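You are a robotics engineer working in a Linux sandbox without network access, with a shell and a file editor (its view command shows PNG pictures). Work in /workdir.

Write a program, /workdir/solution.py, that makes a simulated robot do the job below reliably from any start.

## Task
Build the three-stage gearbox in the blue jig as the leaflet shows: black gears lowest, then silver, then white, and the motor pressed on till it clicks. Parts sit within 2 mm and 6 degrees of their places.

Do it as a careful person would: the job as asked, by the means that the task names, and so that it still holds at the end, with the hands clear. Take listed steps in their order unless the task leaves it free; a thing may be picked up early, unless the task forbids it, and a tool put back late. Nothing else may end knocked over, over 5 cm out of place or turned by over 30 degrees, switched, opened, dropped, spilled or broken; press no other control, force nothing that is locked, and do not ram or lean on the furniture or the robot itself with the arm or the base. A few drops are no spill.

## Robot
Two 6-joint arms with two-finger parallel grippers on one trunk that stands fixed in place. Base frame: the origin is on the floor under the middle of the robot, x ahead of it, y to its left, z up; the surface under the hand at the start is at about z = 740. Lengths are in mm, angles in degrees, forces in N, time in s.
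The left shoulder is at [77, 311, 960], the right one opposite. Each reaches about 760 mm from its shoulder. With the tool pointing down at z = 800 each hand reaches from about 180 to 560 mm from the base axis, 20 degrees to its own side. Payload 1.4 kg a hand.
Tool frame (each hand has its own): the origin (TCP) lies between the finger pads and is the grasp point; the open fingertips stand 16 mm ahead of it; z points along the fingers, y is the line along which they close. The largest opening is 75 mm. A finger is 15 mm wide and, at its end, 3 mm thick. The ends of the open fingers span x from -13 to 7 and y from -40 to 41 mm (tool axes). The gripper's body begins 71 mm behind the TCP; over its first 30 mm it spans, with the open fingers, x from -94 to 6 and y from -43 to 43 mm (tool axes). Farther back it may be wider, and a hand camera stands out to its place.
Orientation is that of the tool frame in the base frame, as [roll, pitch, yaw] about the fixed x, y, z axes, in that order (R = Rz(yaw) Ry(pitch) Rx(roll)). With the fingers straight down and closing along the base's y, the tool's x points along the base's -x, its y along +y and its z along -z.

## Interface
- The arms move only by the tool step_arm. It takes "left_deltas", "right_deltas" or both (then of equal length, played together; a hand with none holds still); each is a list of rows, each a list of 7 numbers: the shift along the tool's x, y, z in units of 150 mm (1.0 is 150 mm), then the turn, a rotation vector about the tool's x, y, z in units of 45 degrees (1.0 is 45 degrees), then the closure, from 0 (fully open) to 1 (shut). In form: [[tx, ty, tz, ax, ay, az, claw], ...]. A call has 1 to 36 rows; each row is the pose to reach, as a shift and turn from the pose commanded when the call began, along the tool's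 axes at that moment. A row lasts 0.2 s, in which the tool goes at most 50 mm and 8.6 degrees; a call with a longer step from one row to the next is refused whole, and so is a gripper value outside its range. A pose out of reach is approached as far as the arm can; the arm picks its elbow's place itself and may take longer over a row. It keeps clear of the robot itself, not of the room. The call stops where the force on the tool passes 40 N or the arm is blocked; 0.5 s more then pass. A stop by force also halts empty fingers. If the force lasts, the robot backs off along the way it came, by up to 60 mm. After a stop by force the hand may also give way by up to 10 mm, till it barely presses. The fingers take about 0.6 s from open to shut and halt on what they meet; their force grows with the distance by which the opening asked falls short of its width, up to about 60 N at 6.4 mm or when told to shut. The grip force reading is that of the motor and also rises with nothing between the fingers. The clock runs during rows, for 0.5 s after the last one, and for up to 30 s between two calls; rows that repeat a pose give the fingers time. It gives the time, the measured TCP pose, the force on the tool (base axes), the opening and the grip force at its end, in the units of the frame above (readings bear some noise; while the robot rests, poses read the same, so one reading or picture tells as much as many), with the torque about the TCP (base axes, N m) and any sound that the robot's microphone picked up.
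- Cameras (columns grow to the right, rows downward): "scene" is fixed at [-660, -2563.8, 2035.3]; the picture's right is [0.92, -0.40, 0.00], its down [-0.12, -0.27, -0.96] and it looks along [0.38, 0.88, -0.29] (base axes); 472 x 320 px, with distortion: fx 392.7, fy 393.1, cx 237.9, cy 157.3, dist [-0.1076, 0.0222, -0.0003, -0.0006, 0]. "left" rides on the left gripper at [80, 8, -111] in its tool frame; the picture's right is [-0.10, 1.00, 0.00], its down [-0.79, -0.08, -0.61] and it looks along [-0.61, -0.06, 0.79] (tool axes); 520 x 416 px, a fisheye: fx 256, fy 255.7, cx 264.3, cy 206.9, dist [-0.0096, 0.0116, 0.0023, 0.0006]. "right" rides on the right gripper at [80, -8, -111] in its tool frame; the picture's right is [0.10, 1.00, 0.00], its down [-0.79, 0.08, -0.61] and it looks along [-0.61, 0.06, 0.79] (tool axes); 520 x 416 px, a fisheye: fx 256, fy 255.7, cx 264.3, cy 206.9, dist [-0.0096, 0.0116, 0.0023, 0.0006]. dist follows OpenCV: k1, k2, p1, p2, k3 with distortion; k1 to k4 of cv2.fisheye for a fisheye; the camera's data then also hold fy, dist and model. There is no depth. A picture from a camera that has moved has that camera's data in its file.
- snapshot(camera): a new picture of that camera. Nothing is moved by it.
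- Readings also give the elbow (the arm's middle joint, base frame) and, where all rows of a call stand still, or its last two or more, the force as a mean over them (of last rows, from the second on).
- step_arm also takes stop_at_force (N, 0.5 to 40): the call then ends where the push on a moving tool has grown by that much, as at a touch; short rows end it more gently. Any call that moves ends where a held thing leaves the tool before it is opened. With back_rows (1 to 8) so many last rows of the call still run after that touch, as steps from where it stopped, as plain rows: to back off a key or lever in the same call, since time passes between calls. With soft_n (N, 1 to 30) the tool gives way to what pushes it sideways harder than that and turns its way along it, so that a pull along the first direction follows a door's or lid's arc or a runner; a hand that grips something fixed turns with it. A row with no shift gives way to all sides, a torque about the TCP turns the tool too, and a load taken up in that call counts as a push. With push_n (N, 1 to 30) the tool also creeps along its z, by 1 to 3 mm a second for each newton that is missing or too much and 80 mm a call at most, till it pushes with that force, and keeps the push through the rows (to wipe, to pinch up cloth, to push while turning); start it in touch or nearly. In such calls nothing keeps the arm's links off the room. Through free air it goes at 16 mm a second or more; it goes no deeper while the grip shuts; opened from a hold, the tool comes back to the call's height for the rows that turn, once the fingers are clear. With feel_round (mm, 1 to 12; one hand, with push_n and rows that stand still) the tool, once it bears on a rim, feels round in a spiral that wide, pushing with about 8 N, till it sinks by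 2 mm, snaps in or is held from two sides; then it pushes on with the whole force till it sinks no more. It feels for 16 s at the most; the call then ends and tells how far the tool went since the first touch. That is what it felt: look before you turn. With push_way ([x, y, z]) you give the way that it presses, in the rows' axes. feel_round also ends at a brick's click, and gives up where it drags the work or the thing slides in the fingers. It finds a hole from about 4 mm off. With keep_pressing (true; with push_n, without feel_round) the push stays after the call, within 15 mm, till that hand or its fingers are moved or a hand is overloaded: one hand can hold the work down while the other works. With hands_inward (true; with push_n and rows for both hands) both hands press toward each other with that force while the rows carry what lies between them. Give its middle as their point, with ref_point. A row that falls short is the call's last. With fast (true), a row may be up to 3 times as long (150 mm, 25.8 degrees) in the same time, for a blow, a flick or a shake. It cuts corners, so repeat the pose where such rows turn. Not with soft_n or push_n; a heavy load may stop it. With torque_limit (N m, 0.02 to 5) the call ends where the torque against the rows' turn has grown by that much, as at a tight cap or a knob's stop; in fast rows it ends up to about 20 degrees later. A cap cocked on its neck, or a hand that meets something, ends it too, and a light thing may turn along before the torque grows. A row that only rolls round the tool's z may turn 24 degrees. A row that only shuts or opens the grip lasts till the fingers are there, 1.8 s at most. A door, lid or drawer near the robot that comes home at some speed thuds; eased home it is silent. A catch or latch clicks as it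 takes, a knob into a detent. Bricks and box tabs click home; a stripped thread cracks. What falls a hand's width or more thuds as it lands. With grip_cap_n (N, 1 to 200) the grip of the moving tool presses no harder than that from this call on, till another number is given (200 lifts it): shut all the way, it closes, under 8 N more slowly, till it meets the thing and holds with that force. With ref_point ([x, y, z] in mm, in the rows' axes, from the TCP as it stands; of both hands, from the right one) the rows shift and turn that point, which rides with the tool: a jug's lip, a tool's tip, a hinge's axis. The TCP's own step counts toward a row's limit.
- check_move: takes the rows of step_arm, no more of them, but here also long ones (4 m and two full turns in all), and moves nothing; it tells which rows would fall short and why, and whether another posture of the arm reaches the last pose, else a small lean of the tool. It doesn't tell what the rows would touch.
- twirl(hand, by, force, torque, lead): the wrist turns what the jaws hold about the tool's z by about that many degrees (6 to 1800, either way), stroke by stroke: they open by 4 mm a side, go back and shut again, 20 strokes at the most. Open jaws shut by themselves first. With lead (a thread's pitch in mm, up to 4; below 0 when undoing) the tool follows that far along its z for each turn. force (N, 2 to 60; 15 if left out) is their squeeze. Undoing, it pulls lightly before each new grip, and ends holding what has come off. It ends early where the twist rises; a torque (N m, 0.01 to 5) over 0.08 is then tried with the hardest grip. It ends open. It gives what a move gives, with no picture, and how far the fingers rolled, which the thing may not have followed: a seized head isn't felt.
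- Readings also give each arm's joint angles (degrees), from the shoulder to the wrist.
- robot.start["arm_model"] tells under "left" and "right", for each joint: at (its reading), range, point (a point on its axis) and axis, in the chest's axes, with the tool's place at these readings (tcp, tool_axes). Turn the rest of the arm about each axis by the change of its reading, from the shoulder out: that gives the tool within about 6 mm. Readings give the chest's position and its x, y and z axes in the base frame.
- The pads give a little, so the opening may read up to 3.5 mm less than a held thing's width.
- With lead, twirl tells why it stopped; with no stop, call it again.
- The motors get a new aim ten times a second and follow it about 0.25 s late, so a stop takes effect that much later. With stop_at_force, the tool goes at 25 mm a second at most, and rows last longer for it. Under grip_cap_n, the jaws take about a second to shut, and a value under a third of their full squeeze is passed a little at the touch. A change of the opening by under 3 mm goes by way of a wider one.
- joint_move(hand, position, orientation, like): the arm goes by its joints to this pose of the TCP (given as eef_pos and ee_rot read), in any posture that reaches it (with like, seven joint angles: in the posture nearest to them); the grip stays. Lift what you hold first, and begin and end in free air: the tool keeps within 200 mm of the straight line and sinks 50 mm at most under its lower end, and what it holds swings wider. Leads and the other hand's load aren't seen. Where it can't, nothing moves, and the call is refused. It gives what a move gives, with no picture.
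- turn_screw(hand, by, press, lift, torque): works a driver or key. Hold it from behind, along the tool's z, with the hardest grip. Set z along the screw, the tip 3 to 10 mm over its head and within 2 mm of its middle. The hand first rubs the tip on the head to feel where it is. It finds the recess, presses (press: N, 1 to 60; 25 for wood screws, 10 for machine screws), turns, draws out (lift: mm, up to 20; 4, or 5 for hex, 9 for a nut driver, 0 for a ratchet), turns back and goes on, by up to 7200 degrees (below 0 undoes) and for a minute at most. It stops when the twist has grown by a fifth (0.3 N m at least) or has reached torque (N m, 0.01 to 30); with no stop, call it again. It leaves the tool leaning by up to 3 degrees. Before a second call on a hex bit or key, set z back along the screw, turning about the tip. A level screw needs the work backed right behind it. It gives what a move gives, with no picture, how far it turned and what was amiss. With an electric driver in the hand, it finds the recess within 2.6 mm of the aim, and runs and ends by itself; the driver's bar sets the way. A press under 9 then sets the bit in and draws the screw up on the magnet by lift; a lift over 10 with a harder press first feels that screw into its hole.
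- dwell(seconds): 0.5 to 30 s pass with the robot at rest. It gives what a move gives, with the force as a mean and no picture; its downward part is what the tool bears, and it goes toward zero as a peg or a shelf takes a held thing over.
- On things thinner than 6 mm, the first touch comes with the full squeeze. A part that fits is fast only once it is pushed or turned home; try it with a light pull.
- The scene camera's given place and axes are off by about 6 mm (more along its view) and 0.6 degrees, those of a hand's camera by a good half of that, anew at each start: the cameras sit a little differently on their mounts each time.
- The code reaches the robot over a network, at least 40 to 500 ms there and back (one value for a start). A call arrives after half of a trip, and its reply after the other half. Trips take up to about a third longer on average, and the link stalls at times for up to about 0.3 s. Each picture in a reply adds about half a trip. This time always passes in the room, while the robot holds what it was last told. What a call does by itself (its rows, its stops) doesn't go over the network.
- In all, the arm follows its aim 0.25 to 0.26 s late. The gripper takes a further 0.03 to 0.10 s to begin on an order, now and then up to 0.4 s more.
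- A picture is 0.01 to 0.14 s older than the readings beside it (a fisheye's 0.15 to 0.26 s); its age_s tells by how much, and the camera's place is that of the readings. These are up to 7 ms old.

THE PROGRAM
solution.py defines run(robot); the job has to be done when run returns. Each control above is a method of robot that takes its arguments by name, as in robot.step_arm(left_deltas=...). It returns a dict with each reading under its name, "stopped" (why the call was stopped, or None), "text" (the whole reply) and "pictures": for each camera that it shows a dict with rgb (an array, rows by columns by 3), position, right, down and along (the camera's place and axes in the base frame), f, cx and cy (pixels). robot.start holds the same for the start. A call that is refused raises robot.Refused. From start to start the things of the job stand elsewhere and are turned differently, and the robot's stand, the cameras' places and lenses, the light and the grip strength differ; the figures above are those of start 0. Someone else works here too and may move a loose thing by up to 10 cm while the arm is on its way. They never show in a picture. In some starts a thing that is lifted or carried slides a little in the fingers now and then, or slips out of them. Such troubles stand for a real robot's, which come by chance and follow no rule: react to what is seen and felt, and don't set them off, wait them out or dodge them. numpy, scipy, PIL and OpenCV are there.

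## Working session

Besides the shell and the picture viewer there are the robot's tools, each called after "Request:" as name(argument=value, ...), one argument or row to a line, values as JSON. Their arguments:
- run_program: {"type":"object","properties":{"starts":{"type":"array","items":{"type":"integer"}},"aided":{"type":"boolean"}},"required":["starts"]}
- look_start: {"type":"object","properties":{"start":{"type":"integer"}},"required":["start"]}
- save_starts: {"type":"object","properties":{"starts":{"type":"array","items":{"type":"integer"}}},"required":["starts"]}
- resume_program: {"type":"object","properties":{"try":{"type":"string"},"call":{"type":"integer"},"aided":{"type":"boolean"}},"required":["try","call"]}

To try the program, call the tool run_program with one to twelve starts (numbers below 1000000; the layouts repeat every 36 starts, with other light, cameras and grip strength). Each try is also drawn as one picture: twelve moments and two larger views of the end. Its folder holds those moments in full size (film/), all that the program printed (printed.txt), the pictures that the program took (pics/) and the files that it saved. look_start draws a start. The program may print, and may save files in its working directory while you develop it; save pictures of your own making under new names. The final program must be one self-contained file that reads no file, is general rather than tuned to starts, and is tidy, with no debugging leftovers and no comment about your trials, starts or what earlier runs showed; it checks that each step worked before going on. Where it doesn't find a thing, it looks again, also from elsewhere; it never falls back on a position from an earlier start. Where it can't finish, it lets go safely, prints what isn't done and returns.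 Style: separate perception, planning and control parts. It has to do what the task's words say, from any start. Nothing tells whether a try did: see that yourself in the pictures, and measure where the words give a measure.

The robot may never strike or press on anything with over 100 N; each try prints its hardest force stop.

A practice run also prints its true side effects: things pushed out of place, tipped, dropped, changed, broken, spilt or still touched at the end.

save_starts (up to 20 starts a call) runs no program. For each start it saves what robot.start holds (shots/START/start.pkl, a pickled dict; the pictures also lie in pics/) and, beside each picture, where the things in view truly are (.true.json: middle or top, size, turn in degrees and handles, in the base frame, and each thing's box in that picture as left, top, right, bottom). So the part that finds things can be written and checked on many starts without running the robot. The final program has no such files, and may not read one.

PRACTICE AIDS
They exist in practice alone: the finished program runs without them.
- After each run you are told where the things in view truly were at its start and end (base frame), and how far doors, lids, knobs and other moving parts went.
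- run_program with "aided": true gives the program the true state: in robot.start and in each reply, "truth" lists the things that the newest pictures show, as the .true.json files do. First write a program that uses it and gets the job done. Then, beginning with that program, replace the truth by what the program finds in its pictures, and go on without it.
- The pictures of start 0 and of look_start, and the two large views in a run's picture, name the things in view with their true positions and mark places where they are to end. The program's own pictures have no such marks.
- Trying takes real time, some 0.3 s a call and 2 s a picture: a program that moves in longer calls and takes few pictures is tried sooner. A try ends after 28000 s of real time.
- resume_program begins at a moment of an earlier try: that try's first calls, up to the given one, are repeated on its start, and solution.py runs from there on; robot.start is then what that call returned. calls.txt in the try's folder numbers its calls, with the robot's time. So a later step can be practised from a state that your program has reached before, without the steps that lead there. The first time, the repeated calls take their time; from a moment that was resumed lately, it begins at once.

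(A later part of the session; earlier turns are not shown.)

```bash
cd /workdir; cat src/00_head.py src/10_solids.py src/11_things.py
```

```text
"""Builds the three-stage planetary gearbox in its jig.

The file has five parts:
  models      the shapes of the things and the kinematics of the arms,
  perception  finds things in the hand cameras' pictures and calibrates the arms on them,
  planning    chooses grasps, views and paths that are in reach and clear of everything,
  control     drives the soft arms against their joint friction,
  the job     takes the leaflet's steps in turn and checks each one.

Lengths are in mm and angles in degrees. A pose is a 4x4 matrix; a twist is a shift and a
rotation vector, six numbers. Joint angles are those of class Chain.
"""
import contextlib
import copy
import functools
import itertools
from dataclasses import dataclass, replace

import cv2
import numpy as np

TABLE = 740.0
RAD = np.pi / 180


class Setback(Exception):
    """A step did not go as planned and has to be tried again."""


def shift(x=0.0, y=0.0, z=0.0):
    """Pose(s) that only translate."""
    offset = np.stack(np.broadcast_arrays(x, y, z), -1)
    pose = np.zeros(offset.shape[:-1] + (4, 4)) + np.eye(4)
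    pose[..., :3, 3] = offset
    return pose


def turn(axis, degrees):
    """Pose(s) that only rotate, about 'x', 'y' or 'z'."""
    angle = np.asarray(degrees, float) * RAD
    i, j = {'x': (1, 2), 'y': (2, 0), 'z': (0, 1)}[axis]
    pose = np.zeros(angle.shape + (4, 4)) + np.eye(4)
    pose[..., i, i] = pose[..., j, j] = np.cos(angle)
    pose[..., j, i] = np.sin(angle)
    pose[..., i, j] = -np.sin(angle)
    return pose


def inverse(pose):
    return np.linalg.inv(pose)


def apply(pose, points):
    """Points moved by a pose."""
    return np.asarray(points, float) @ pose[:3, :3].T + pose[:3, 3]


def nudged(pose, twist):
    """The pose shifted by a twist and turned by it about its own origin."""
    out = pose.copy()
    out[:3, :3] = cv2.Rodrigues(np.asarray(twist[3:], float) * RAD)[0] @ pose[:3, :3]
    out[:3, 3] += twist[:3]
    return out


def difference(pose, origin):
    """The twist that nudges origin into pose."""
    rotation = pose[:3, :3] @ origin[:3, :3].T
    skew = (rotation - rotation.T)[[2, 0, 1], [1, 2, 0]] / 2
    cosine = (np.trace(rotation) - 1) / 2
    vector = skew if cosine > 0.9999 else cv2.Rodrigues(rotation)[0].ravel()
    return np.r_[pose[:3, 3] - origin[:3, 3], vector / RAD]


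def carried(lever):
    """The matrix that restates a twist about a point that lies at lever from its origin."""
    matrix = np.eye(6)
    matrix[:3, 3:] = np.cross(np.eye(3), lever).T * RAD
    return matrix


def turned(pose):
    """The matrix that restates a twist given in a pose's axes in the axes around it."""
    return np.kron(np.eye(2), pose[:3, :3])


def wrap(degrees, period=360.0):
    return (degrees + period / 2) % period - period / 2


def length(vectors):
    return np.sqrt(np.einsum('...i,...i', vectors, vectors))


def heading(vector):
    return np.arctan2(vector[..., 1], vector[..., 0]) / RAD


def tilt_of(pose):
    """How far the z axis leans from the vertical."""
    return np.arccos(np.clip(pose[..., 2, 2], -1, 1)) / RAD


# ================================================================ models

def clip_rays(planes, eye, rays):
    """Where rays from the eye enter and leave the convex body normal . point <= offset."""
    along = planes[:, :3] @ rays.T
    along[abs(along) < 1e-9] = 1e-9
    at = (planes[:, 3] - planes[:, :3] @ eye)[:, None] / along
    return np.where(along < 0, at, 0).max(0), np.where(along > 0, at, np.inf).min(0)


def box_planes(low, high):
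    return np.c_[np.vstack([-np.eye(3), np.eye(3)]), np.r_[-np.asarray(low), high]]


@dataclass
class Tube:
    """An upright hollow cylinder. Its faint edges, named as in outline(), are not looked for."""
    material: str
    inner: float
    outer: float
    bottom: float
    top: float
    x: float = 0.0
    y: float = 0.0
    faint: tuple = ()

    def cast(self, eye, rays, shrink=0.0):
        """How far along each ray it is met; infinite for a miss."""
        origin = eye[:2] - (self.x, self.y)
        a, b = rays[:, 0] ** 2 + rays[:, 1] ** 2 + 1e-12, rays[:, :2] @ origin

        def crossings(radius):
            root = np.sqrt(np.maximum(b * b - a * (origin @ origin - radius ** 2), 0))
            return (-b - root) / a, (-b + root) / a

        rise = np.where(abs(rays[:, 2]) < 1e-9, 1e-9, rays[:, 2])
        low, high = (self.bottom + shrink - eye[2]) / rise, (self.top - shrink - eye[2]) / rise
        enter, leave = crossings(self.outer - shrink)
        enter = np.maximum(np.maximum(enter, np.minimum(low, high)), 0)
        leave = np.minimum(leave, np.maximum(low, high))
        if self.inner:
            first, last = crossings(self.inner + shrink)
            enter = np.where((enter > first) & (enter < last), last, enter)
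        return np.where(enter < leave, enter, np.inf)

    def distance(self, points):
        radius = np.hypot(points[..., 0] - self.x, points[..., 1] - self.y)
        side = np.maximum(radius - self.outer, self.inner - radius if self.inner else -np.inf)
        end = np.maximum(points[..., 2] - self.top, self.bottom - points[..., 2])
        return np.hypot(np.maximum(side, 0), np.maximum(end, 0)) + np.minimum(np.maximum(side, end), 0)

    def rims(self):
        """Points round both of its ends."""
        circle = turn('z', np.linspace(0, 360, 4 + int(self.outer), endpoint=False))[:, :3, 0] * self.outer
        return np.vstack([circle + (self.x, self.y, z) for z in (self.bottom, self.top)])

    def outline(self, eye, step):
        """Points on the rims and flanks, their tangents, and the points moved off the end faces."""
        for name, radius, z, beyond in (('top', self.outer, self.top, .3), ('foot', self.outer, self.bottom, -.3),
                                        ('mouth', self.inner, self.top, .3), ('floor', self.inner, self.bottom, -.3)):
            if radius and name not in self.faint:
                angle = np.linspace(0, 2 * np.pi, max(8, int(2 * np.pi * radius / step)), endpoint=False)
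                c, s = np.cos(angle), np.sin(angle)
                points = np.c_[self.x + radius * c, self.y + radius * s, np.full(len(c), z)]
                yield points, np.c_[-s, c, 0 * c], points + (0, 0, -beyond)
        away = np.hypot(eye[0] - self.x, eye[1] - self.y)
        z = np.arange(self.bottom + step / 2, self.top - step / 4, step)
        if away > self.outer and 'flank' not in self.faint:
            for side in (-1, 1):
                angle = np.arctan2(eye[1] - self.y, eye[0] - self.x) + side * np.arccos(self.outer / away)
                points = np.c_[0 * z + self.x + self.outer * np.cos(angle), 0 * z + self.y + self.outer * np.sin(angle), z]
                yield points, np.c_[0 * z, 0 * z, 0 * z + 1], points


@dataclass
class Box:
    """An upright block, with the methods of Tube."""
    material: str
    half_x: float
    half_y: float
    bottom: float
    top: float
    x: float = 0.0
    y: float = 0.0
    faint: tuple = ()

    def corners(self):
        return (np.array([self.x - self.half_x, self.y - self.half_y, self.bottom]),
                np.array([self.x + self.half_x, self.y + self.half_y, self.top]))

    def cast(self, eye, rays, shrink=0.0):
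        low, high = self.corners()
        enter, leave = clip_rays(box_planes(low + shrink, high - shrink), eye, rays)
        return np.where(enter < leave, enter, np.inf)

    def distance(self, points):
        low, high = self.corners()
        out = np.maximum(low - points, points - high)
        return length(np.maximum(out, 0)) + np.minimum(out.max(-1), 0)

    def rims(self):
        low, high = self.corners()
        return np.array(list(itertools.product(*np.linspace(low[:2], high[:2], 5).T, (self.bottom, self.top))))

    def outline(self, eye, step):
        low, high = self.corners()
        for name, z, beyond in (('top', self.top, .3), ('foot', self.bottom, -.3)):
            for axis, side in itertools.product((0, 1), (low, high)):
                if name not in self.faint:
                    along = np.arange(low[axis] + 4, high[axis] - 4, 1.5 * step)
                    points = np.tile([*side[:2], z], (len(along), 1))
                    points[:, axis] = along
                    yield points, np.tile(np.eye(3)[axis], (len(along), 1)), points + (0, 0, -beyond)


class Solid:
    """A rigid shape made of tubes and boxes, standing on z = 0."""

    def __init__(self, *pieces):
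        self.pieces = pieces
        self.rims = np.vstack([p.rims() for p in pieces])
        self.height, self.radius = self.rims[:, 2].max(), length(self.rims[:, :2]).max()
        self.middle = np.array([0, 0, self.height / 2])
        self.extent = np.hypot(self.radius, self.height / 2)

    def cast(self, eye, rays, shrink=0.0):
        """How far along each ray the shape is met, and on which piece."""
        hits = np.array([p.cast(eye, rays, shrink) for p in self.pieces])
        return hits.min(0), hits.argmin(0)

    def distance(self, points):
        return np.min([p.distance(points) for p in self.pieces], 0)

    def outline(self, eye, step):
        """Points and tangents of the edges that are seen from the eye."""
        points, tangents, probes = map(np.vstack, zip(*(e for p in self.pieces for e in p.outline(eye, step))))
        seen = (self.distance(probes) > -0.1) & (self.cast(eye, points - eye, 0.12)[0] > 1)
        return points[seen], tangents[seen]


EAR, PIN_CIRCLE, PIN_LENGTH, DOWEL_LENGTH = 34.1, 16.0, 9.5, 5.5
PIN_ANGLES = (0.0, 120.0, 240.0)
ALL_FAINT = ('top', 'foot', 'mouth', 'floor', 'flank')


def ears(material, bottom, top, dowel='steel', faint=()):
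    """The two ears of a housing part, along x, with their dowels."""
    pieces = [Tube(material, 0, 6.1, bottom, top, x, faint=faint) for x in (-EAR, EAR)]
    return pieces + [Tube(dowel, 0, 2, top, top + DOWEL_LENGTH, x, faint=ALL_FAINT) for x in (-EAR, EAR) if dowel]


def pinned_disc(top):
    """The disc of the spindle or a carrier, with its three pins."""
    pins = [Tube('steel', 0, 1.8, top, top + PIN_LENGTH - 1, *turn('z', a)[:2, 0] * PIN_CIRCLE, faint=('foot',))
            for a in PIN_ANGLES]
    return [Tube('steel', 0, 21.5, top - 4.5, top, faint=('foot', 'flank')), *pins]


@dataclass(eq=False)
class Kind:
    """A sort of thing.

    Its shape repeats every period degrees about its axis (0: it is round). It is gripped where
    it is width wide, with the fingertips down to grip_height. Besides upright, it can rest at
    the given tilts.
    """
    name: str
    shape: Solid
    period: float
    count: int = 1
    width: float = 0.0
    grip_height: float = 0.0
    mass: float = 0.0
    tilts: tuple = ()

    def yaws(self, step):
        return np.arange(0, self.period or 1, step)


def ring(colour, height, dowel, mass):
    shape = Solid(Tube(colour, 23.3, 29, 0, height), *ears(colour, 0, height, dowel))
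    return Kind(f'{colour} ring', shape, 180, 1, 58, 5, mass)


JIG = Kind('jig', Solid(Tube('blue', 21.25, 28.7, 8.1, 46.7, faint=('floor',)), *ears('blue', 8.1, 46.7),
                        Box('grey', 62.3, 48.5, 0, 8.1, faint=('foot',))), 180)
KIT_PLATE = Kind('kit plate', Solid(
    Box('cream', 137.5, 101.2, 0, 6, faint=('foot',)),
    Tube('white', 5.4, 11, 6, 35.6, -87, 48.6, ('foot', 'floor', 'flank')),
    Tube('white', 8.9, 17.3, 6, 14, 61, -50.8, ('foot', 'floor', 'flank')),
    Tube('white', 16, 20, 6, 11, -61, -51.5, ALL_FAINT),
    *[Tube('white', 8, 12, 6, 9, x, 48, ALL_FAINT) for x in (0, 87)],
    *[Tube('steel', 0, 5, 6, 7.5, x, y, ALL_FAINT) for x in (-131.5, 131.5) for y in (-95.3, 95.3)]), 360)
TRAY = Kind('tray', Solid(Box('blue', 100, 80, 0, 4, faint=ALL_FAINT),
                          *[Box('blue', 1.5, 80, 4, 12, x, 0, ('foot',)) for x in (-98.5, 98.5)],
                          *[Box('blue', 100, 1.5, 4, 12, 0, y, ('foot',)) for y in (-78.5, 78.5)]), 180)
LEAFLET = Kind('leaflet', Solid(*[Box('paper', 96 - 9 * k, 212, 0, 34 * k + 34, 9 * k, 0, ALL_FAINT) for k in range(8)]), 360)

STAND = Kind('robot stand', Solid(Box('dark', 168, 450, 0, 862)), 360)

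COVER = Kind('cover', Solid(Tube('silver', 13, 29, 25.5, 33.5, faint=('foot', 'floor', 'flank')),
                            Tube('silver', 13, 18, 16, 25.5, faint=ALL_FAINT),
                            Tube('silver', 6, 14.8, 0, 25.5, faint=('top', 'mouth', 'floor')),
                            *ears('silver', 25.5, 33.5, faint=('foot', 'flank'))), 180, 1, 58, 27, 0.08, (15, 62))
BEARING = Kind('bearing', Solid(Tube('silver', 11, 13, 7.2, 8, faint=('foot', 'mouth', 'floor', 'flank')),
                                Tube('red', 7.3, 11, 7.2, 8, faint=('foot', 'floor', 'flank')),
                                Tube('silver', 5, 7.3, 7.2, 8, faint=('top', 'foot', 'floor', 'flank')),
                                Tube('mirror', 5, 13, 0, 7.2, faint=ALL_FAINT)), 0, 1, 26, 3, 0.02)
SPINDLE = Kind('spindle', Solid(*pinned_disc(50.5), Tube('mirror', 0, 5, 0, 46, faint=('top', 'foot'))),
               120, 1, 43, 45, 0.09, (70,))
CARRIER = Kind('carrier', Solid(*pinned_disc(14.2), Tube('mirror', 0, 7.8, 0, 9.7, faint=ALL_FAINT)),
               120, 2, 43, 9.5, 0.075, (31,))
MOTOR = Kind('motor', Solid(Tube('dark', 0, 29, 9.5, 14.5, faint=('foot', 'flank')),
                            Tube('olive', 0, 18.4, 14.5, 52, faint=('top', 'foot')),
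                            Tube('steel', 0, 18.2, 52, 62, faint=('top', 'foot')),
                            Tube('dark', 0, 18.3, 62, 72, faint=('foot',)),
                            Tube('steel', 0, 6.1, 72, 75, faint=('foot', 'flank')),
                            Tube('mirror', 0, 7.8, 0, 9.5, faint=ALL_FAINT),
                            *ears('dark', 9.5, 14.5, None, ('foot', 'flank'))), 180, 1, 38, 28, 0.23, (25, 100))
PLANET = Kind('planet', Solid(Tube('gear', 2.5, 8.2, 0, 9.6, faint=('floor',))), 0, 9, 15, 2.5, 0.01)
RINGS = [ring('black', 17.3, 'steel', 0.14), ring('silver', 14.4, 'steel', 0.12), ring('white', 15.4, 'white', 0.02)]
LARGE_PARTS, SMALL_PARTS = [COVER, SPINDLE, CARRIER, MOTOR, *RINGS], [BEARING, PLANET]
PARTS = LARGE_PARTS + SMALL_PARTS


@dataclass(eq=False)
class Thing:
    """Something on the bench or in a hand. Its place is in the base frame, or in the tool
    frame of the arm whose Sensor is its holder. Its shade is its log brightness."""
    kind: Kind
    place: np.ndarray
    holder: object = None
    shade: float = 0.0
    inspected: bool = False
    fitted: bool = False

    @property
    def pose(self):
        return self.holder.present_tool() @ self.place if self.holder else self.place

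    def middle(self):
        return apply(self.pose, self.kind.shape.middle)

    def correct(self, twist):
        self.place = nudged(self.place, twist)

    def terms(self, point):
        """Its twist about a point with the errors that the Belief holds, as (member, Jacobian) pairs."""
        own, holder = carried(point - self.pose[:3, 3]), self.holder
        if not holder:
            return [(self, own)]
        return [(self, own @ turned(holder.present_tool())), (holder, holder.tool_jacobian(holder.q, holder.play, point))]


class Gripper:
    """The shape of a hand in its tool frame."""
    TIP, WIDEST = 16.0, 75.0
    CORNER = np.array([5.5, 0, TIP])

    @classmethod
    def hides(cls, eye, rays, opening, margin=1.5):
        """How far along each ray from the hand's own camera the hand is met; infinite for a miss."""
        bodies = [box_planes((-97, -85, -200), (7, 85, -68))]
        for side in (-1, 1):
            bodies.append(np.array([[1, 0, 0, 7], [0, 0, 1, cls.TIP], [-.64, 0, .77, 14.2], [0, 0, -1, 70],
                                    [0, -side, 0, -opening / 2], [0, .93 * side, .37, .93 * (opening / 2 + 2) + 5.9]]))
        hits = [clip_rays(planes + (0, 0, 0, margin), eye, rays) for planes in bodies]
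        return np.min([np.where(enter < leave, enter, np.inf) for enter, leave in hits], 0)


class Fingertips:
    """The outline of the ends of the wide open fingers, as their own camera sees them."""
    radius, middle = Gripper.WIDEST / 2, Gripper.CORNER

    def outline(self, eye, step):
        lines = [((0, 3.3, -2), (0, .18, -1), 11), ((-11, 0, -.8), (-.36, 0, -.4), 11), ((0, 1, 0), (0, .2, 0), 6)]
        points = np.vstack([np.add(start, np.outer(np.arange(count), way)) for start, way, count in lines])
        points += Gripper.CORNER + (0, self.radius, 0)
        tangents = np.vstack([np.tile(way, (count, 1)) for _, way, count in lines])
        return np.vstack([points, points * (1, -1, 1)]), np.vstack([tangents, tangents * (1, -1, 1)])
```

```bash
cd /workdir; cat src/12_chain.py src/20_picture.py src/21_belief.py src/22_edges.py
```

```text
class Chain:
    """One arm's kinematics, from the robot's own description of it.

    The six angles are the swing, the upper arm's lean from the vertical, the bend of the elbow,
    the wrist's pitch and yaw, and the tool's roll; they mean the same for both arms.
    """
    JOINTS = [0, 1, 3, 4, 5, 6]
    AXES = 'zyyyxz'

    def __init__(self, model, chest):
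        points = np.array(model['point'])[self.JOINTS] + chest
        axes = np.array(model['axis'])[self.JOINTS]
        tool = shift(*(model['tcp'] + chest))
        tool[:3, :3] = np.array(model['tool_axes']).T
        wrist = points[5] + tool[:3, 2] * ((points[4] - points[5]) @ tool[:3, 2])
        self.base = np.r_[points[0, :2], points[1, 2]]
        self.shoulder = length(points[1] - self.base)
        self.upper, self.fore = length(points[2:4] - points[1:3])
        self.link = length(np.cross(wrist - points[3], axes[3]))
        self.offset = tool[:3, :3].T @ (tool[:3, 3] - wrist)
        self.links = [shift(*self.base), shift(x=self.shoulder), shift(z=self.upper),
                      shift(z=self.fore), shift(z=self.link), np.eye(4)]
        angles = self.solve(tool)
        self.sign = np.sign((self.axes(angles)[0] * axes).sum(1))
        self.zero = np.array(model['at'])[self.JOINTS] - self.sign * angles
        ends = self.sign * (np.array(model['range'])[self.JOINTS].T - self.zero)
        self.low, self.high = ends.min(0), ends.max(0)

    def angles(self, reading):
        return self.sign * (np.array(reading)[self.JOINTS] - self.zero)

    def frames(self, q):
        """The poses of the six links and of the tool, for one or many sets of angles."""
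        out = [np.eye(4)]
        for j, (link, axis) in enumerate(zip(self.links, self.AXES)):
            out.append(out[-1] @ link @ turn(axis, np.asarray(q)[..., j]))
        return out[1:] + [out[-1] @ shift(*self.offset)]

    def tool(self, q):
        return self.frames(q)[-1]

    def axes(self, q):
        """The direction of each joint's axis, and a point on it."""
        frames = self.frames(q)[:6]
        return (np.array([f[:3, 'xyz'.index(a)] for f, a in zip(frames, self.AXES)]),
                np.array([f[:3, 3] for f in frames]))

    def jacobian(self, q, point):
        """The twist about a point for one degree of each joint."""
        axes, origins = self.axes(q)
        return np.vstack([np.cross(axes, point - origins).T * RAD, axes.T])

    def solve(self, tool):
        """The angles for tool pose(s), elbow up. Out of reach the elbow's bend is negative."""
        wrist = tool[..., :3, 3] - tool[..., :3, :3] @ self.offset - self.base
        swing = heading(wrist)
        local = turn('z', -swing)[..., :3, :3] @ tool[..., :3, :3]
        pitch = np.arctan2(local[..., 0, 2], local[..., 2, 2]) % (2 * np.pi)
        out = length(wrist[..., :2]) - self.shoulder - self.link * np.sin(pitch)
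        up = wrist[..., 2] - self.link * np.cos(pitch)
        cosine = (out ** 2 + up ** 2 - self.upper ** 2 - self.fore ** 2) / (2 * self.upper * self.fore)
        bend = np.arccos(np.clip(cosine, -1, 1))
        lean = np.arctan2(out, up) - np.arctan2(self.fore * np.sin(bend), self.upper + self.fore * np.cos(bend))
        yaw = -np.arcsin(np.clip(local[..., 1, 2], -1, 1))
        roll = np.arctan2(local[..., 1, 0], local[..., 1, 1])
        bend_or_lack = bend - np.sqrt(2 * np.maximum(cosine - 1, 0))
        return np.stack([swing * RAD, lean, bend_or_lack, pitch - lean - bend, yaw, roll], -1) / RAD

    def margin(self, q):
        """How far the angles are from the nearest limit, a straight elbow counted as one."""
        return np.minimum(np.minimum(q - self.low, self.high - q).min(-1), q[..., 2] - 4)


# ================================================================ perception

class Picture:
    """A picture of a hand camera, with the state of its arm."""

    def __init__(self, data, sensor, opening):
        self.rgb = data['rgb']
        self.focal = np.array([data['f'], data['fy']])
        self.centre = np.array([data['cx'], data['cy']])
        self.lens = np.r_[np.array(data['dist'])[3::-1], 1]
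        self.sensor, self.q, self.play, self.opening = sensor, sensor.q, sensor.play, opening
        red, green, blue = cv2.split(np.float32(self.rgb))
        self.contrast = np.dstack([green - (red + blue) / 2, 0.6 * (blue - red), 0.117 * (red + green + blue)])
        self.place()

    @staticmethod
    def stated_pose(data):
        pose = shift(*data['position'])
        u, _, v = np.linalg.svd(np.array([data['right'], data['down'], data['along']]).T)
        pose[:3, :3] = u @ v
        return pose

    def place(self):
        """Takes the camera's pose from the arm's present calibration."""
        self.tool = self.sensor.tool(self.q, self.play)
        self.pose = self.tool @ self.sensor.true_mount()
        self.eye = self.pose[:3, 3]

    def project(self, points):
        local = (points - self.eye) @ self.pose[:3, :3]
        radius = length(local[..., :2]) + 1e-9
        angle = np.arctan2(radius, local[..., 2])
        return self.centre + self.focal * local[..., :2] * (angle * np.polyval(self.lens, angle ** 2) / radius)[..., None]

    def rays(self, pixels):
        flat = (pixels - self.centre) / self.focal
        angle = radius = length(flat) + 1e-9
        for _ in range(4):
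            angle = radius / np.polyval(self.lens, angle ** 2)
        return np.concatenate([flat * (np.sin(angle) / radius)[..., None], np.cos(angle)[..., None]], -1) @ self.pose[:3, :3].T

    def at_height(self, pixels, z):
        """The points at a height that the pixels show."""
        rays = self.rays(pixels)
        return self.eye + rays * ((z - self.eye[2]) / np.minimum(rays[..., 2], -1e-3))[..., None]

    def shows(self, points, margin=1.5):
        """Whether points lie in the picture and are not hidden by the hand."""
        pixels = self.project(points)
        inside = ((pixels > 3) & (pixels < np.array(self.rgb.shape[1::-1]) - 4)).all(1) & (length(pixels - self.centre) < 270)
        to_tool = inverse(self.tool)
        eye = apply(to_tool, self.eye)
        return inside & (Gripper.hides(eye, apply(to_tool, points) - eye, self.opening, margin) > 1)

    def cast(self, thing, rays, shrink=0.0):
        """How far along each ray a thing is met, and on which of its pieces."""
        return thing.kind.shape.cast(apply(inverse(thing.pose), self.eye), rays @ thing.pose[:3, :3], shrink)

    def pixel_size(self, point):
        return length(point - self.eye) / self.focal[0]


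class Belief:
    """A Kalman filter over the errors of the arms' calibrations and of the things' poses.

    Each member owns a block of the state and takes up its corrections through correct().
    """

    def __init__(self):
        self.blocks = {}
        self.covariance = np.zeros((0, 0))

    def reset(self, member, covariance):
        """Starts a member's block anew, unrelated to all others."""
        if member not in self.blocks:
            self.blocks[member] = len(self.covariance) + np.arange(len(covariance))
            self.covariance = np.pad(self.covariance, (0, len(covariance)))
        block = self.blocks[member]
        self.covariance[block] = self.covariance[:, block] = 0
        self.covariance[np.ix_(block, block)] = covariance

    def drop(self, member):
        block = self.blocks.pop(member)
        self.covariance = np.delete(np.delete(self.covariance, block, 0), block, 1)
        self.blocks = {other: rows - len(block) * (rows[0] > block[0]) for other, rows in self.blocks.items()}

    def derive(self, member, rows, noise):
        """Replaces a member's block by a linear function of the state, plus noise."""
        block, shared = self.blocks[member], rows @ self.covariance
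        self.covariance[block], self.covariance[:, block] = shared, shared.T
        self.covariance[np.ix_(block, block)] = shared @ rows.T + noise

    def fade(self, member, part, keep, variance):
        """Lets a part of a block decay toward its resting variance."""
        block = self.blocks[member][part]
        self.covariance[block] *= keep[:, None]
        self.covariance[:, block] *= keep
        self.covariance[block, block] += (1 - keep ** 2) * variance

    def rows(self, *terms):
        """A measurement's Jacobian, from (member, Jacobian on its block) pairs."""
        rows = np.zeros((len(terms[0][1]), len(self.covariance)))
        for member, jacobian in terms:
            rows[:, self.blocks[member]] += jacobian
        return rows

    def spread(self, rows):
        return rows @ self.covariance @ rows.T

    def update(self, rows, residual, noise):
        shared = self.covariance @ rows.T
        gain = np.linalg.solve(rows @ shared + noise, shared.T).T
        self.covariance -= gain @ shared.T
        self.covariance = (self.covariance + self.covariance.T) / 2
        correction = gain @ residual
        for member, block in self.blocks.items():
            member.correct(correction[block])


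class Sensor:
    """Where an arm's tool and camera truly are, given the angles that its motors read.

    A joint's true angle differs by an offset, a gain, its sag under the hand's weight, the play
    of its gears and a small drift that changes as the arm moves. The arm's foot and the
    camera's mount are a little out of place too. The errors nearly cancel in the position of
    the tool in the middle of the work space, where the arm was calibrated.
    """
    FOOT, MOUNT, JOINTS, PLAY, DRIFT = slice(0, 6), slice(6, 12), slice(12, 42), slice(30, 36), slice(36, 42)
    SPREAD = np.r_[[15] * 3, .3, .45, .01, 3, 2.5, 3.3, [.25] * 3, .35, .7, .5, 2.4, 1.5, 2.2, [.1] * 6,
                   .01, .1, .15, .35, .3, .3, [.04] * 6, .06, .05, .04, .08, .06, .1]
    HALF_PLAY = np.array([.17, .04, .02, .04, .06, .12])
    USUAL = np.r_[0, 0, 0, .15, -.9, np.zeros(8), .75, -.1, 1, np.zeros(9), .08, -.1, .35, .65, 0,
                  -HALF_PLAY, np.zeros(6)]
    MID_POSTURE = np.array([0, 30, 70, 60, 0, 0])
    HAND_WEIGHT_AT = (-44, 0, -130)

    def __init__(self, chain, q, mount, belief):
        self.chain, self.mount, self.belief = chain, mount, belief
        self.values = self.USUAL.copy()
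        self.mat_colour = 90 * np.array(MAT_COLOUR)
        self.q, self.play = q, np.zeros(6)
        belief.reset(self, np.diag(self.SPREAD ** 2))
        middle = shift(chain.base[0] + 320, chain.base[1], TABLE + 60) @ turn('y', 180)
        q = chain.solve(middle)
        belief.update(belief.rows((self, self.tool_jacobian(q, self.play, middle[:3, 3])[:3])),
                      (middle - self.tool(q, self.play))[:3, 3] + (0.3, 0.8, -1.5), np.diag([1.5, 2.5, 2.5]) ** 2)

    def correct(self, change):
        self.values += change

    def moved_to(self, q, play):
        travel = abs(q - self.q) + 3 * abs(play - self.play)
        keep = np.exp(-travel / 12 - length(travel) / 60)
        self.belief.fade(self, self.DRIFT, keep, self.SPREAD[self.DRIFT] ** 2)
        self.values[self.DRIFT] *= keep
        self.q, self.play = q, play

    def terms(self, q, play):
        """The change of each true angle with each of the joints' error values."""
        lever = -self.chain.jacobian(q, apply(self.chain.tool(q), self.HAND_WEIGHT_AT))[2] / RAD / 100
        return np.hstack([np.diag(t) for t in (np.ones(6), (q - self.MID_POSTURE) / 50, lever, play, np.ones(6))])

    def foot(self):
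        return nudged(shift(*self.chain.base), self.values[self.FOOT]) @ shift(*-self.chain.base)

    def true_mount(self):
        return nudged(self.mount, self.values[self.MOUNT])

    def true_angles(self, q, play=np.zeros(6)):
        return q + self.terms(q, play) @ self.values[self.JOINTS]

    def tool(self, q, play):
        return self.foot() @ self.chain.tool(self.true_angles(q, play))

    def present_tool(self):
        return self.tool(self.q, self.play)

    def solve(self, tool, play=np.zeros(6)):
        """The motor angles that bring the tool truly to a pose."""
        q = true = self.chain.solve(inverse(self.foot()) @ tool)
        for _ in range(2):
            q = true - self.terms(q, play) @ self.values[self.JOINTS]
        return q

    def tool_jacobian(self, q, play, point):
        """The tool's twist about a point with each error value."""
        terms, foot = self.terms(q, play), self.foot()
        joints = self.chain.jacobian(q + terms @ self.values[self.JOINTS], apply(inverse(foot), point))
        return np.hstack([carried(point - apply(foot, self.chain.base)), np.zeros((6, 6)), turned(foot) @ joints @ terms])

    def camera_jacobian(self, picture, point):
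        """The camera's twist about a point with each error value."""
        jacobian = self.tool_jacobian(picture.q, picture.play, point)
        jacobian[:, self.MOUNT] = carried(point - picture.eye) @ turned(picture.tool)
        return jacobian


EDGE_BIAS = 0.15


def visible_edges(picture, thing, others):
    """Points on a thing's edges that the picture shows: their pixels, their normals there, and
    how far each moves along its normal with a twist of the thing."""
    shape = thing.kind.shape
    step = max(1.8 * picture.pixel_size(thing.pose[:3, 3]), shape.radius / 40)
    points, tangents = shape.outline(apply(inverse(thing.pose), picture.eye), step)
    points, tangents = apply(thing.pose, points), tangents @ thing.pose[:3, :3].T
    seen = picture.shows(points)
    for other in others:
        seen &= picture.cast(other, points - picture.eye, 0.3)[0] > 1
    points, tangents = points[seen], tangents[seen]
    pixels = picture.project(points)
    slopes = picture.project(points[:, None] + 0.1 * np.eye(3)) - pixels[:, None]
    along = np.einsum('ni,nij->nj', tangents, slopes)
    normals = along[:, ::-1] * (1, -1) / (length(along)[:, None] + 1e-9)
    motion = np.einsum('nij,nj->ni', slopes, normals) * 10
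    return pixels, normals, np.c_[motion, np.cross(points - thing.pose[:3, 3], motion) * RAD]


def nearest_edges(picture, pixels, normals, spread):
    """The offset along each normal of the best edge within about spread pixels, and its strength."""
    offsets = np.arange(-2.5 * spread - 2, 2.5 * spread + 2.01, 0.5)
    line = pixels[:, None] + offsets[:, None] * normals[:, None]
    beside = normals[:, None, ::-1] * (1, -1)
    profile = sum(cv2.remap(picture.contrast, (line + k * beside).astype(np.float32), None, cv2.INTER_CUBIC,
                            borderMode=cv2.BORDER_REPLICATE) for k in (-1, 0, 1))
    slope = length(profile[:, 4:] - profile[:, :-4]) / 6
    before, middle, after = slope[:, :-2], slope[:, 1:-1], slope[:, 2:]
    score = middle * ((middle >= before) & (middle > after)) * np.exp(-0.5 * (offsets[3:-3] / spread) ** 2)
    best = np.arange(len(pixels)), score.argmax(1)
    fraction = (before[best] - after[best]) / (2 * (before[best] - 2 * middle[best] + after[best]) - 1e-9)
    return offsets[3:-3][best[1]] + 0.5 * np.clip(fraction, -1, 1), middle[best] * (score[best] > 0)


def coarse_twist(picture, thing, others, prior):
    """The likely twist that shifts the thing's outline onto the picture's strongest edges."""
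    middle = apply(thing.pose, thing.kind.shape.middle)
    slopes = (picture.project(middle + np.eye(3)) - picture.project(middle)).T @ carried(middle - thing.pose[:3, 3])[:3]
    spread = slopes @ prior @ slopes.T + np.eye(2)
    reach = int(min(3 * np.sqrt(spread.diagonal().max()), 40))
    pixels, normals, _ = visible_edges(picture, thing, others)
    if reach < 5 or len(pixels) < 8:
        return np.zeros(6)
    every = len(pixels) // 150 + 1
    pixels, normals = pixels[::every], normals[::every].astype(np.float32)
    shifts = np.mgrid[-reach:reach + 1, -reach:reach + 1].reshape(2, -1).T
    where = (pixels + shifts[:, None]).astype(np.float32)
    smooth = cv2.GaussianBlur(picture.contrast, (0, 0), 0.8)
    slope = sum(cv2.remap(cv2.Sobel(smooth, -1, 1 - k, k), where, None, cv2.INTER_NEAREST) * normals[:, k, None] for k in (0, 1))
    score = np.sqrt(np.minimum(length(slope), 100)).mean(1) * (1 - 0.012 * (shifts @ inverse(spread) * shifts).sum(1))
    return prior @ slopes.T @ inverse(spread) @ shifts[score.argmax()]


@dataclass
class Fit:
    """What a picture tells of a thing's twist, relative to the camera, from its expected pose."""
    pose: np.ndarray
    measured: np.ndarray = None
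    noise: np.ndarray = None
    support: float = 0.0
    count: int = 0
    surprise: float = np.inf

    @property
    def good(self):
        return self.support > 0.45 and self.surprise < 40


def fit_edges(picture, thing, prior, others=()):
    """Fits a thing's outline to a picture; prior is the covariance of its twist."""
    twist = coarse_twist(picture, thing, others, prior)
    prior_weight = inverse(prior)
    for spread in (3, 2, 1.5, 1.2, 1, 1):
        pixels, normals, jacobian = visible_edges(picture, Thing(thing.kind, nudged(thing.pose, twist)), others)
        if len(pixels) < 12:
            return Fit(thing.pose)
        spread = min(spread, 1 + 2 * np.sqrt((jacobian @ prior * jacobian).sum(1).mean()))
        offsets, strength = nearest_edges(picture, pixels, normals, spread)
        wanted = offsets + jacobian @ twist
        for _ in range(3):
            miss = wanted - jacobian @ twist
            weight = np.minimum(strength / 6, 1) / (1 + (miss / (0.45 * spread)) ** 2) / 0.6 ** 2
            information, pull = jacobian.T * weight @ jacobian, jacobian.T * weight @ wanted
            twist = np.linalg.solve(information + prior_weight, pull)
    pose = nudged(thing.pose, twist)
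    ray = apply(pose, thing.kind.shape.middle) - picture.eye
    bias = np.diag([.12 ** 2] * 3 + [(8 / thing.kind.shape.radius) ** 2] * 3)
    bias[:3, :3] += np.outer(ray, ray) * (EDGE_BIAS / thing.kind.shape.radius) ** 2
    noise = inverse(information + 1e-5 * np.eye(6))
    measured = noise @ (pull + 1e-5 * twist)
    return Fit(pose, measured, noise + bias, np.mean((abs(miss) < 0.8) * np.minimum(strength / 3, 1)), len(pixels),
               measured @ np.linalg.solve(prior + noise + bias, measured))


def ear_yaw(picture, thing, others):
    """The turn about its axis that lays a housing part's ears on the picture's edges."""
    def support(yaw):
        pixels, normals, jacobian = visible_edges(picture, Thing(thing.kind, thing.pose @ turn('z', yaw)), others)
        ear = abs(jacobian[:, 3:] @ thing.pose[:3, 2]) > 1e-3
        if not ear.any():
            return 0
        offsets, strength = nearest_edges(picture, pixels[ear], normals[ear], 1.2)
        return np.sum(np.exp(-(offsets / 1.5) ** 2) * np.sqrt(np.minimum(strength / 8, 1)) - 0.4)

    return max(range(-90, 90, 3), key=support)


def pin_yaw(picture, disc):
    """The turn about its axis that lays a disc's three pins on the picture's small spots."""
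    level = np.log(picture.rgb.mean(2) + 15)
    size = int(3.2 / picture.pixel_size(disc.middle())) * 2 + 3
    spots = cv2.morphologyEx(level, cv2.MORPH_TOPHAT, cv2.getStructuringElement(cv2.MORPH_ELLIPSE, (size, size)))
    spots += cv2.morphologyEx(level, cv2.MORPH_BLACKHAT, cv2.getStructuringElement(cv2.MORPH_ELLIPSE, (size, size)))
    heights = disc.kind.shape.height - np.array([0, 1, 2, 4, 6])
    yaws = np.arange(-60, 300, 3)
    points = np.einsum('aij,hj->ahi', (disc.pose @ turn('z', yaws))[:, :3], np.array([(PIN_CIRCLE, 0, z, 1) for z in heights]))
    strength = cv2.remap(cv2.GaussianBlur(spots, (0, 0), 0.7), np.float32(picture.project(points)), None, cv2.INTER_LINEAR)
    return yaws[np.sqrt(strength).mean(1).reshape(3, -1).sum(0).argmax()]
```

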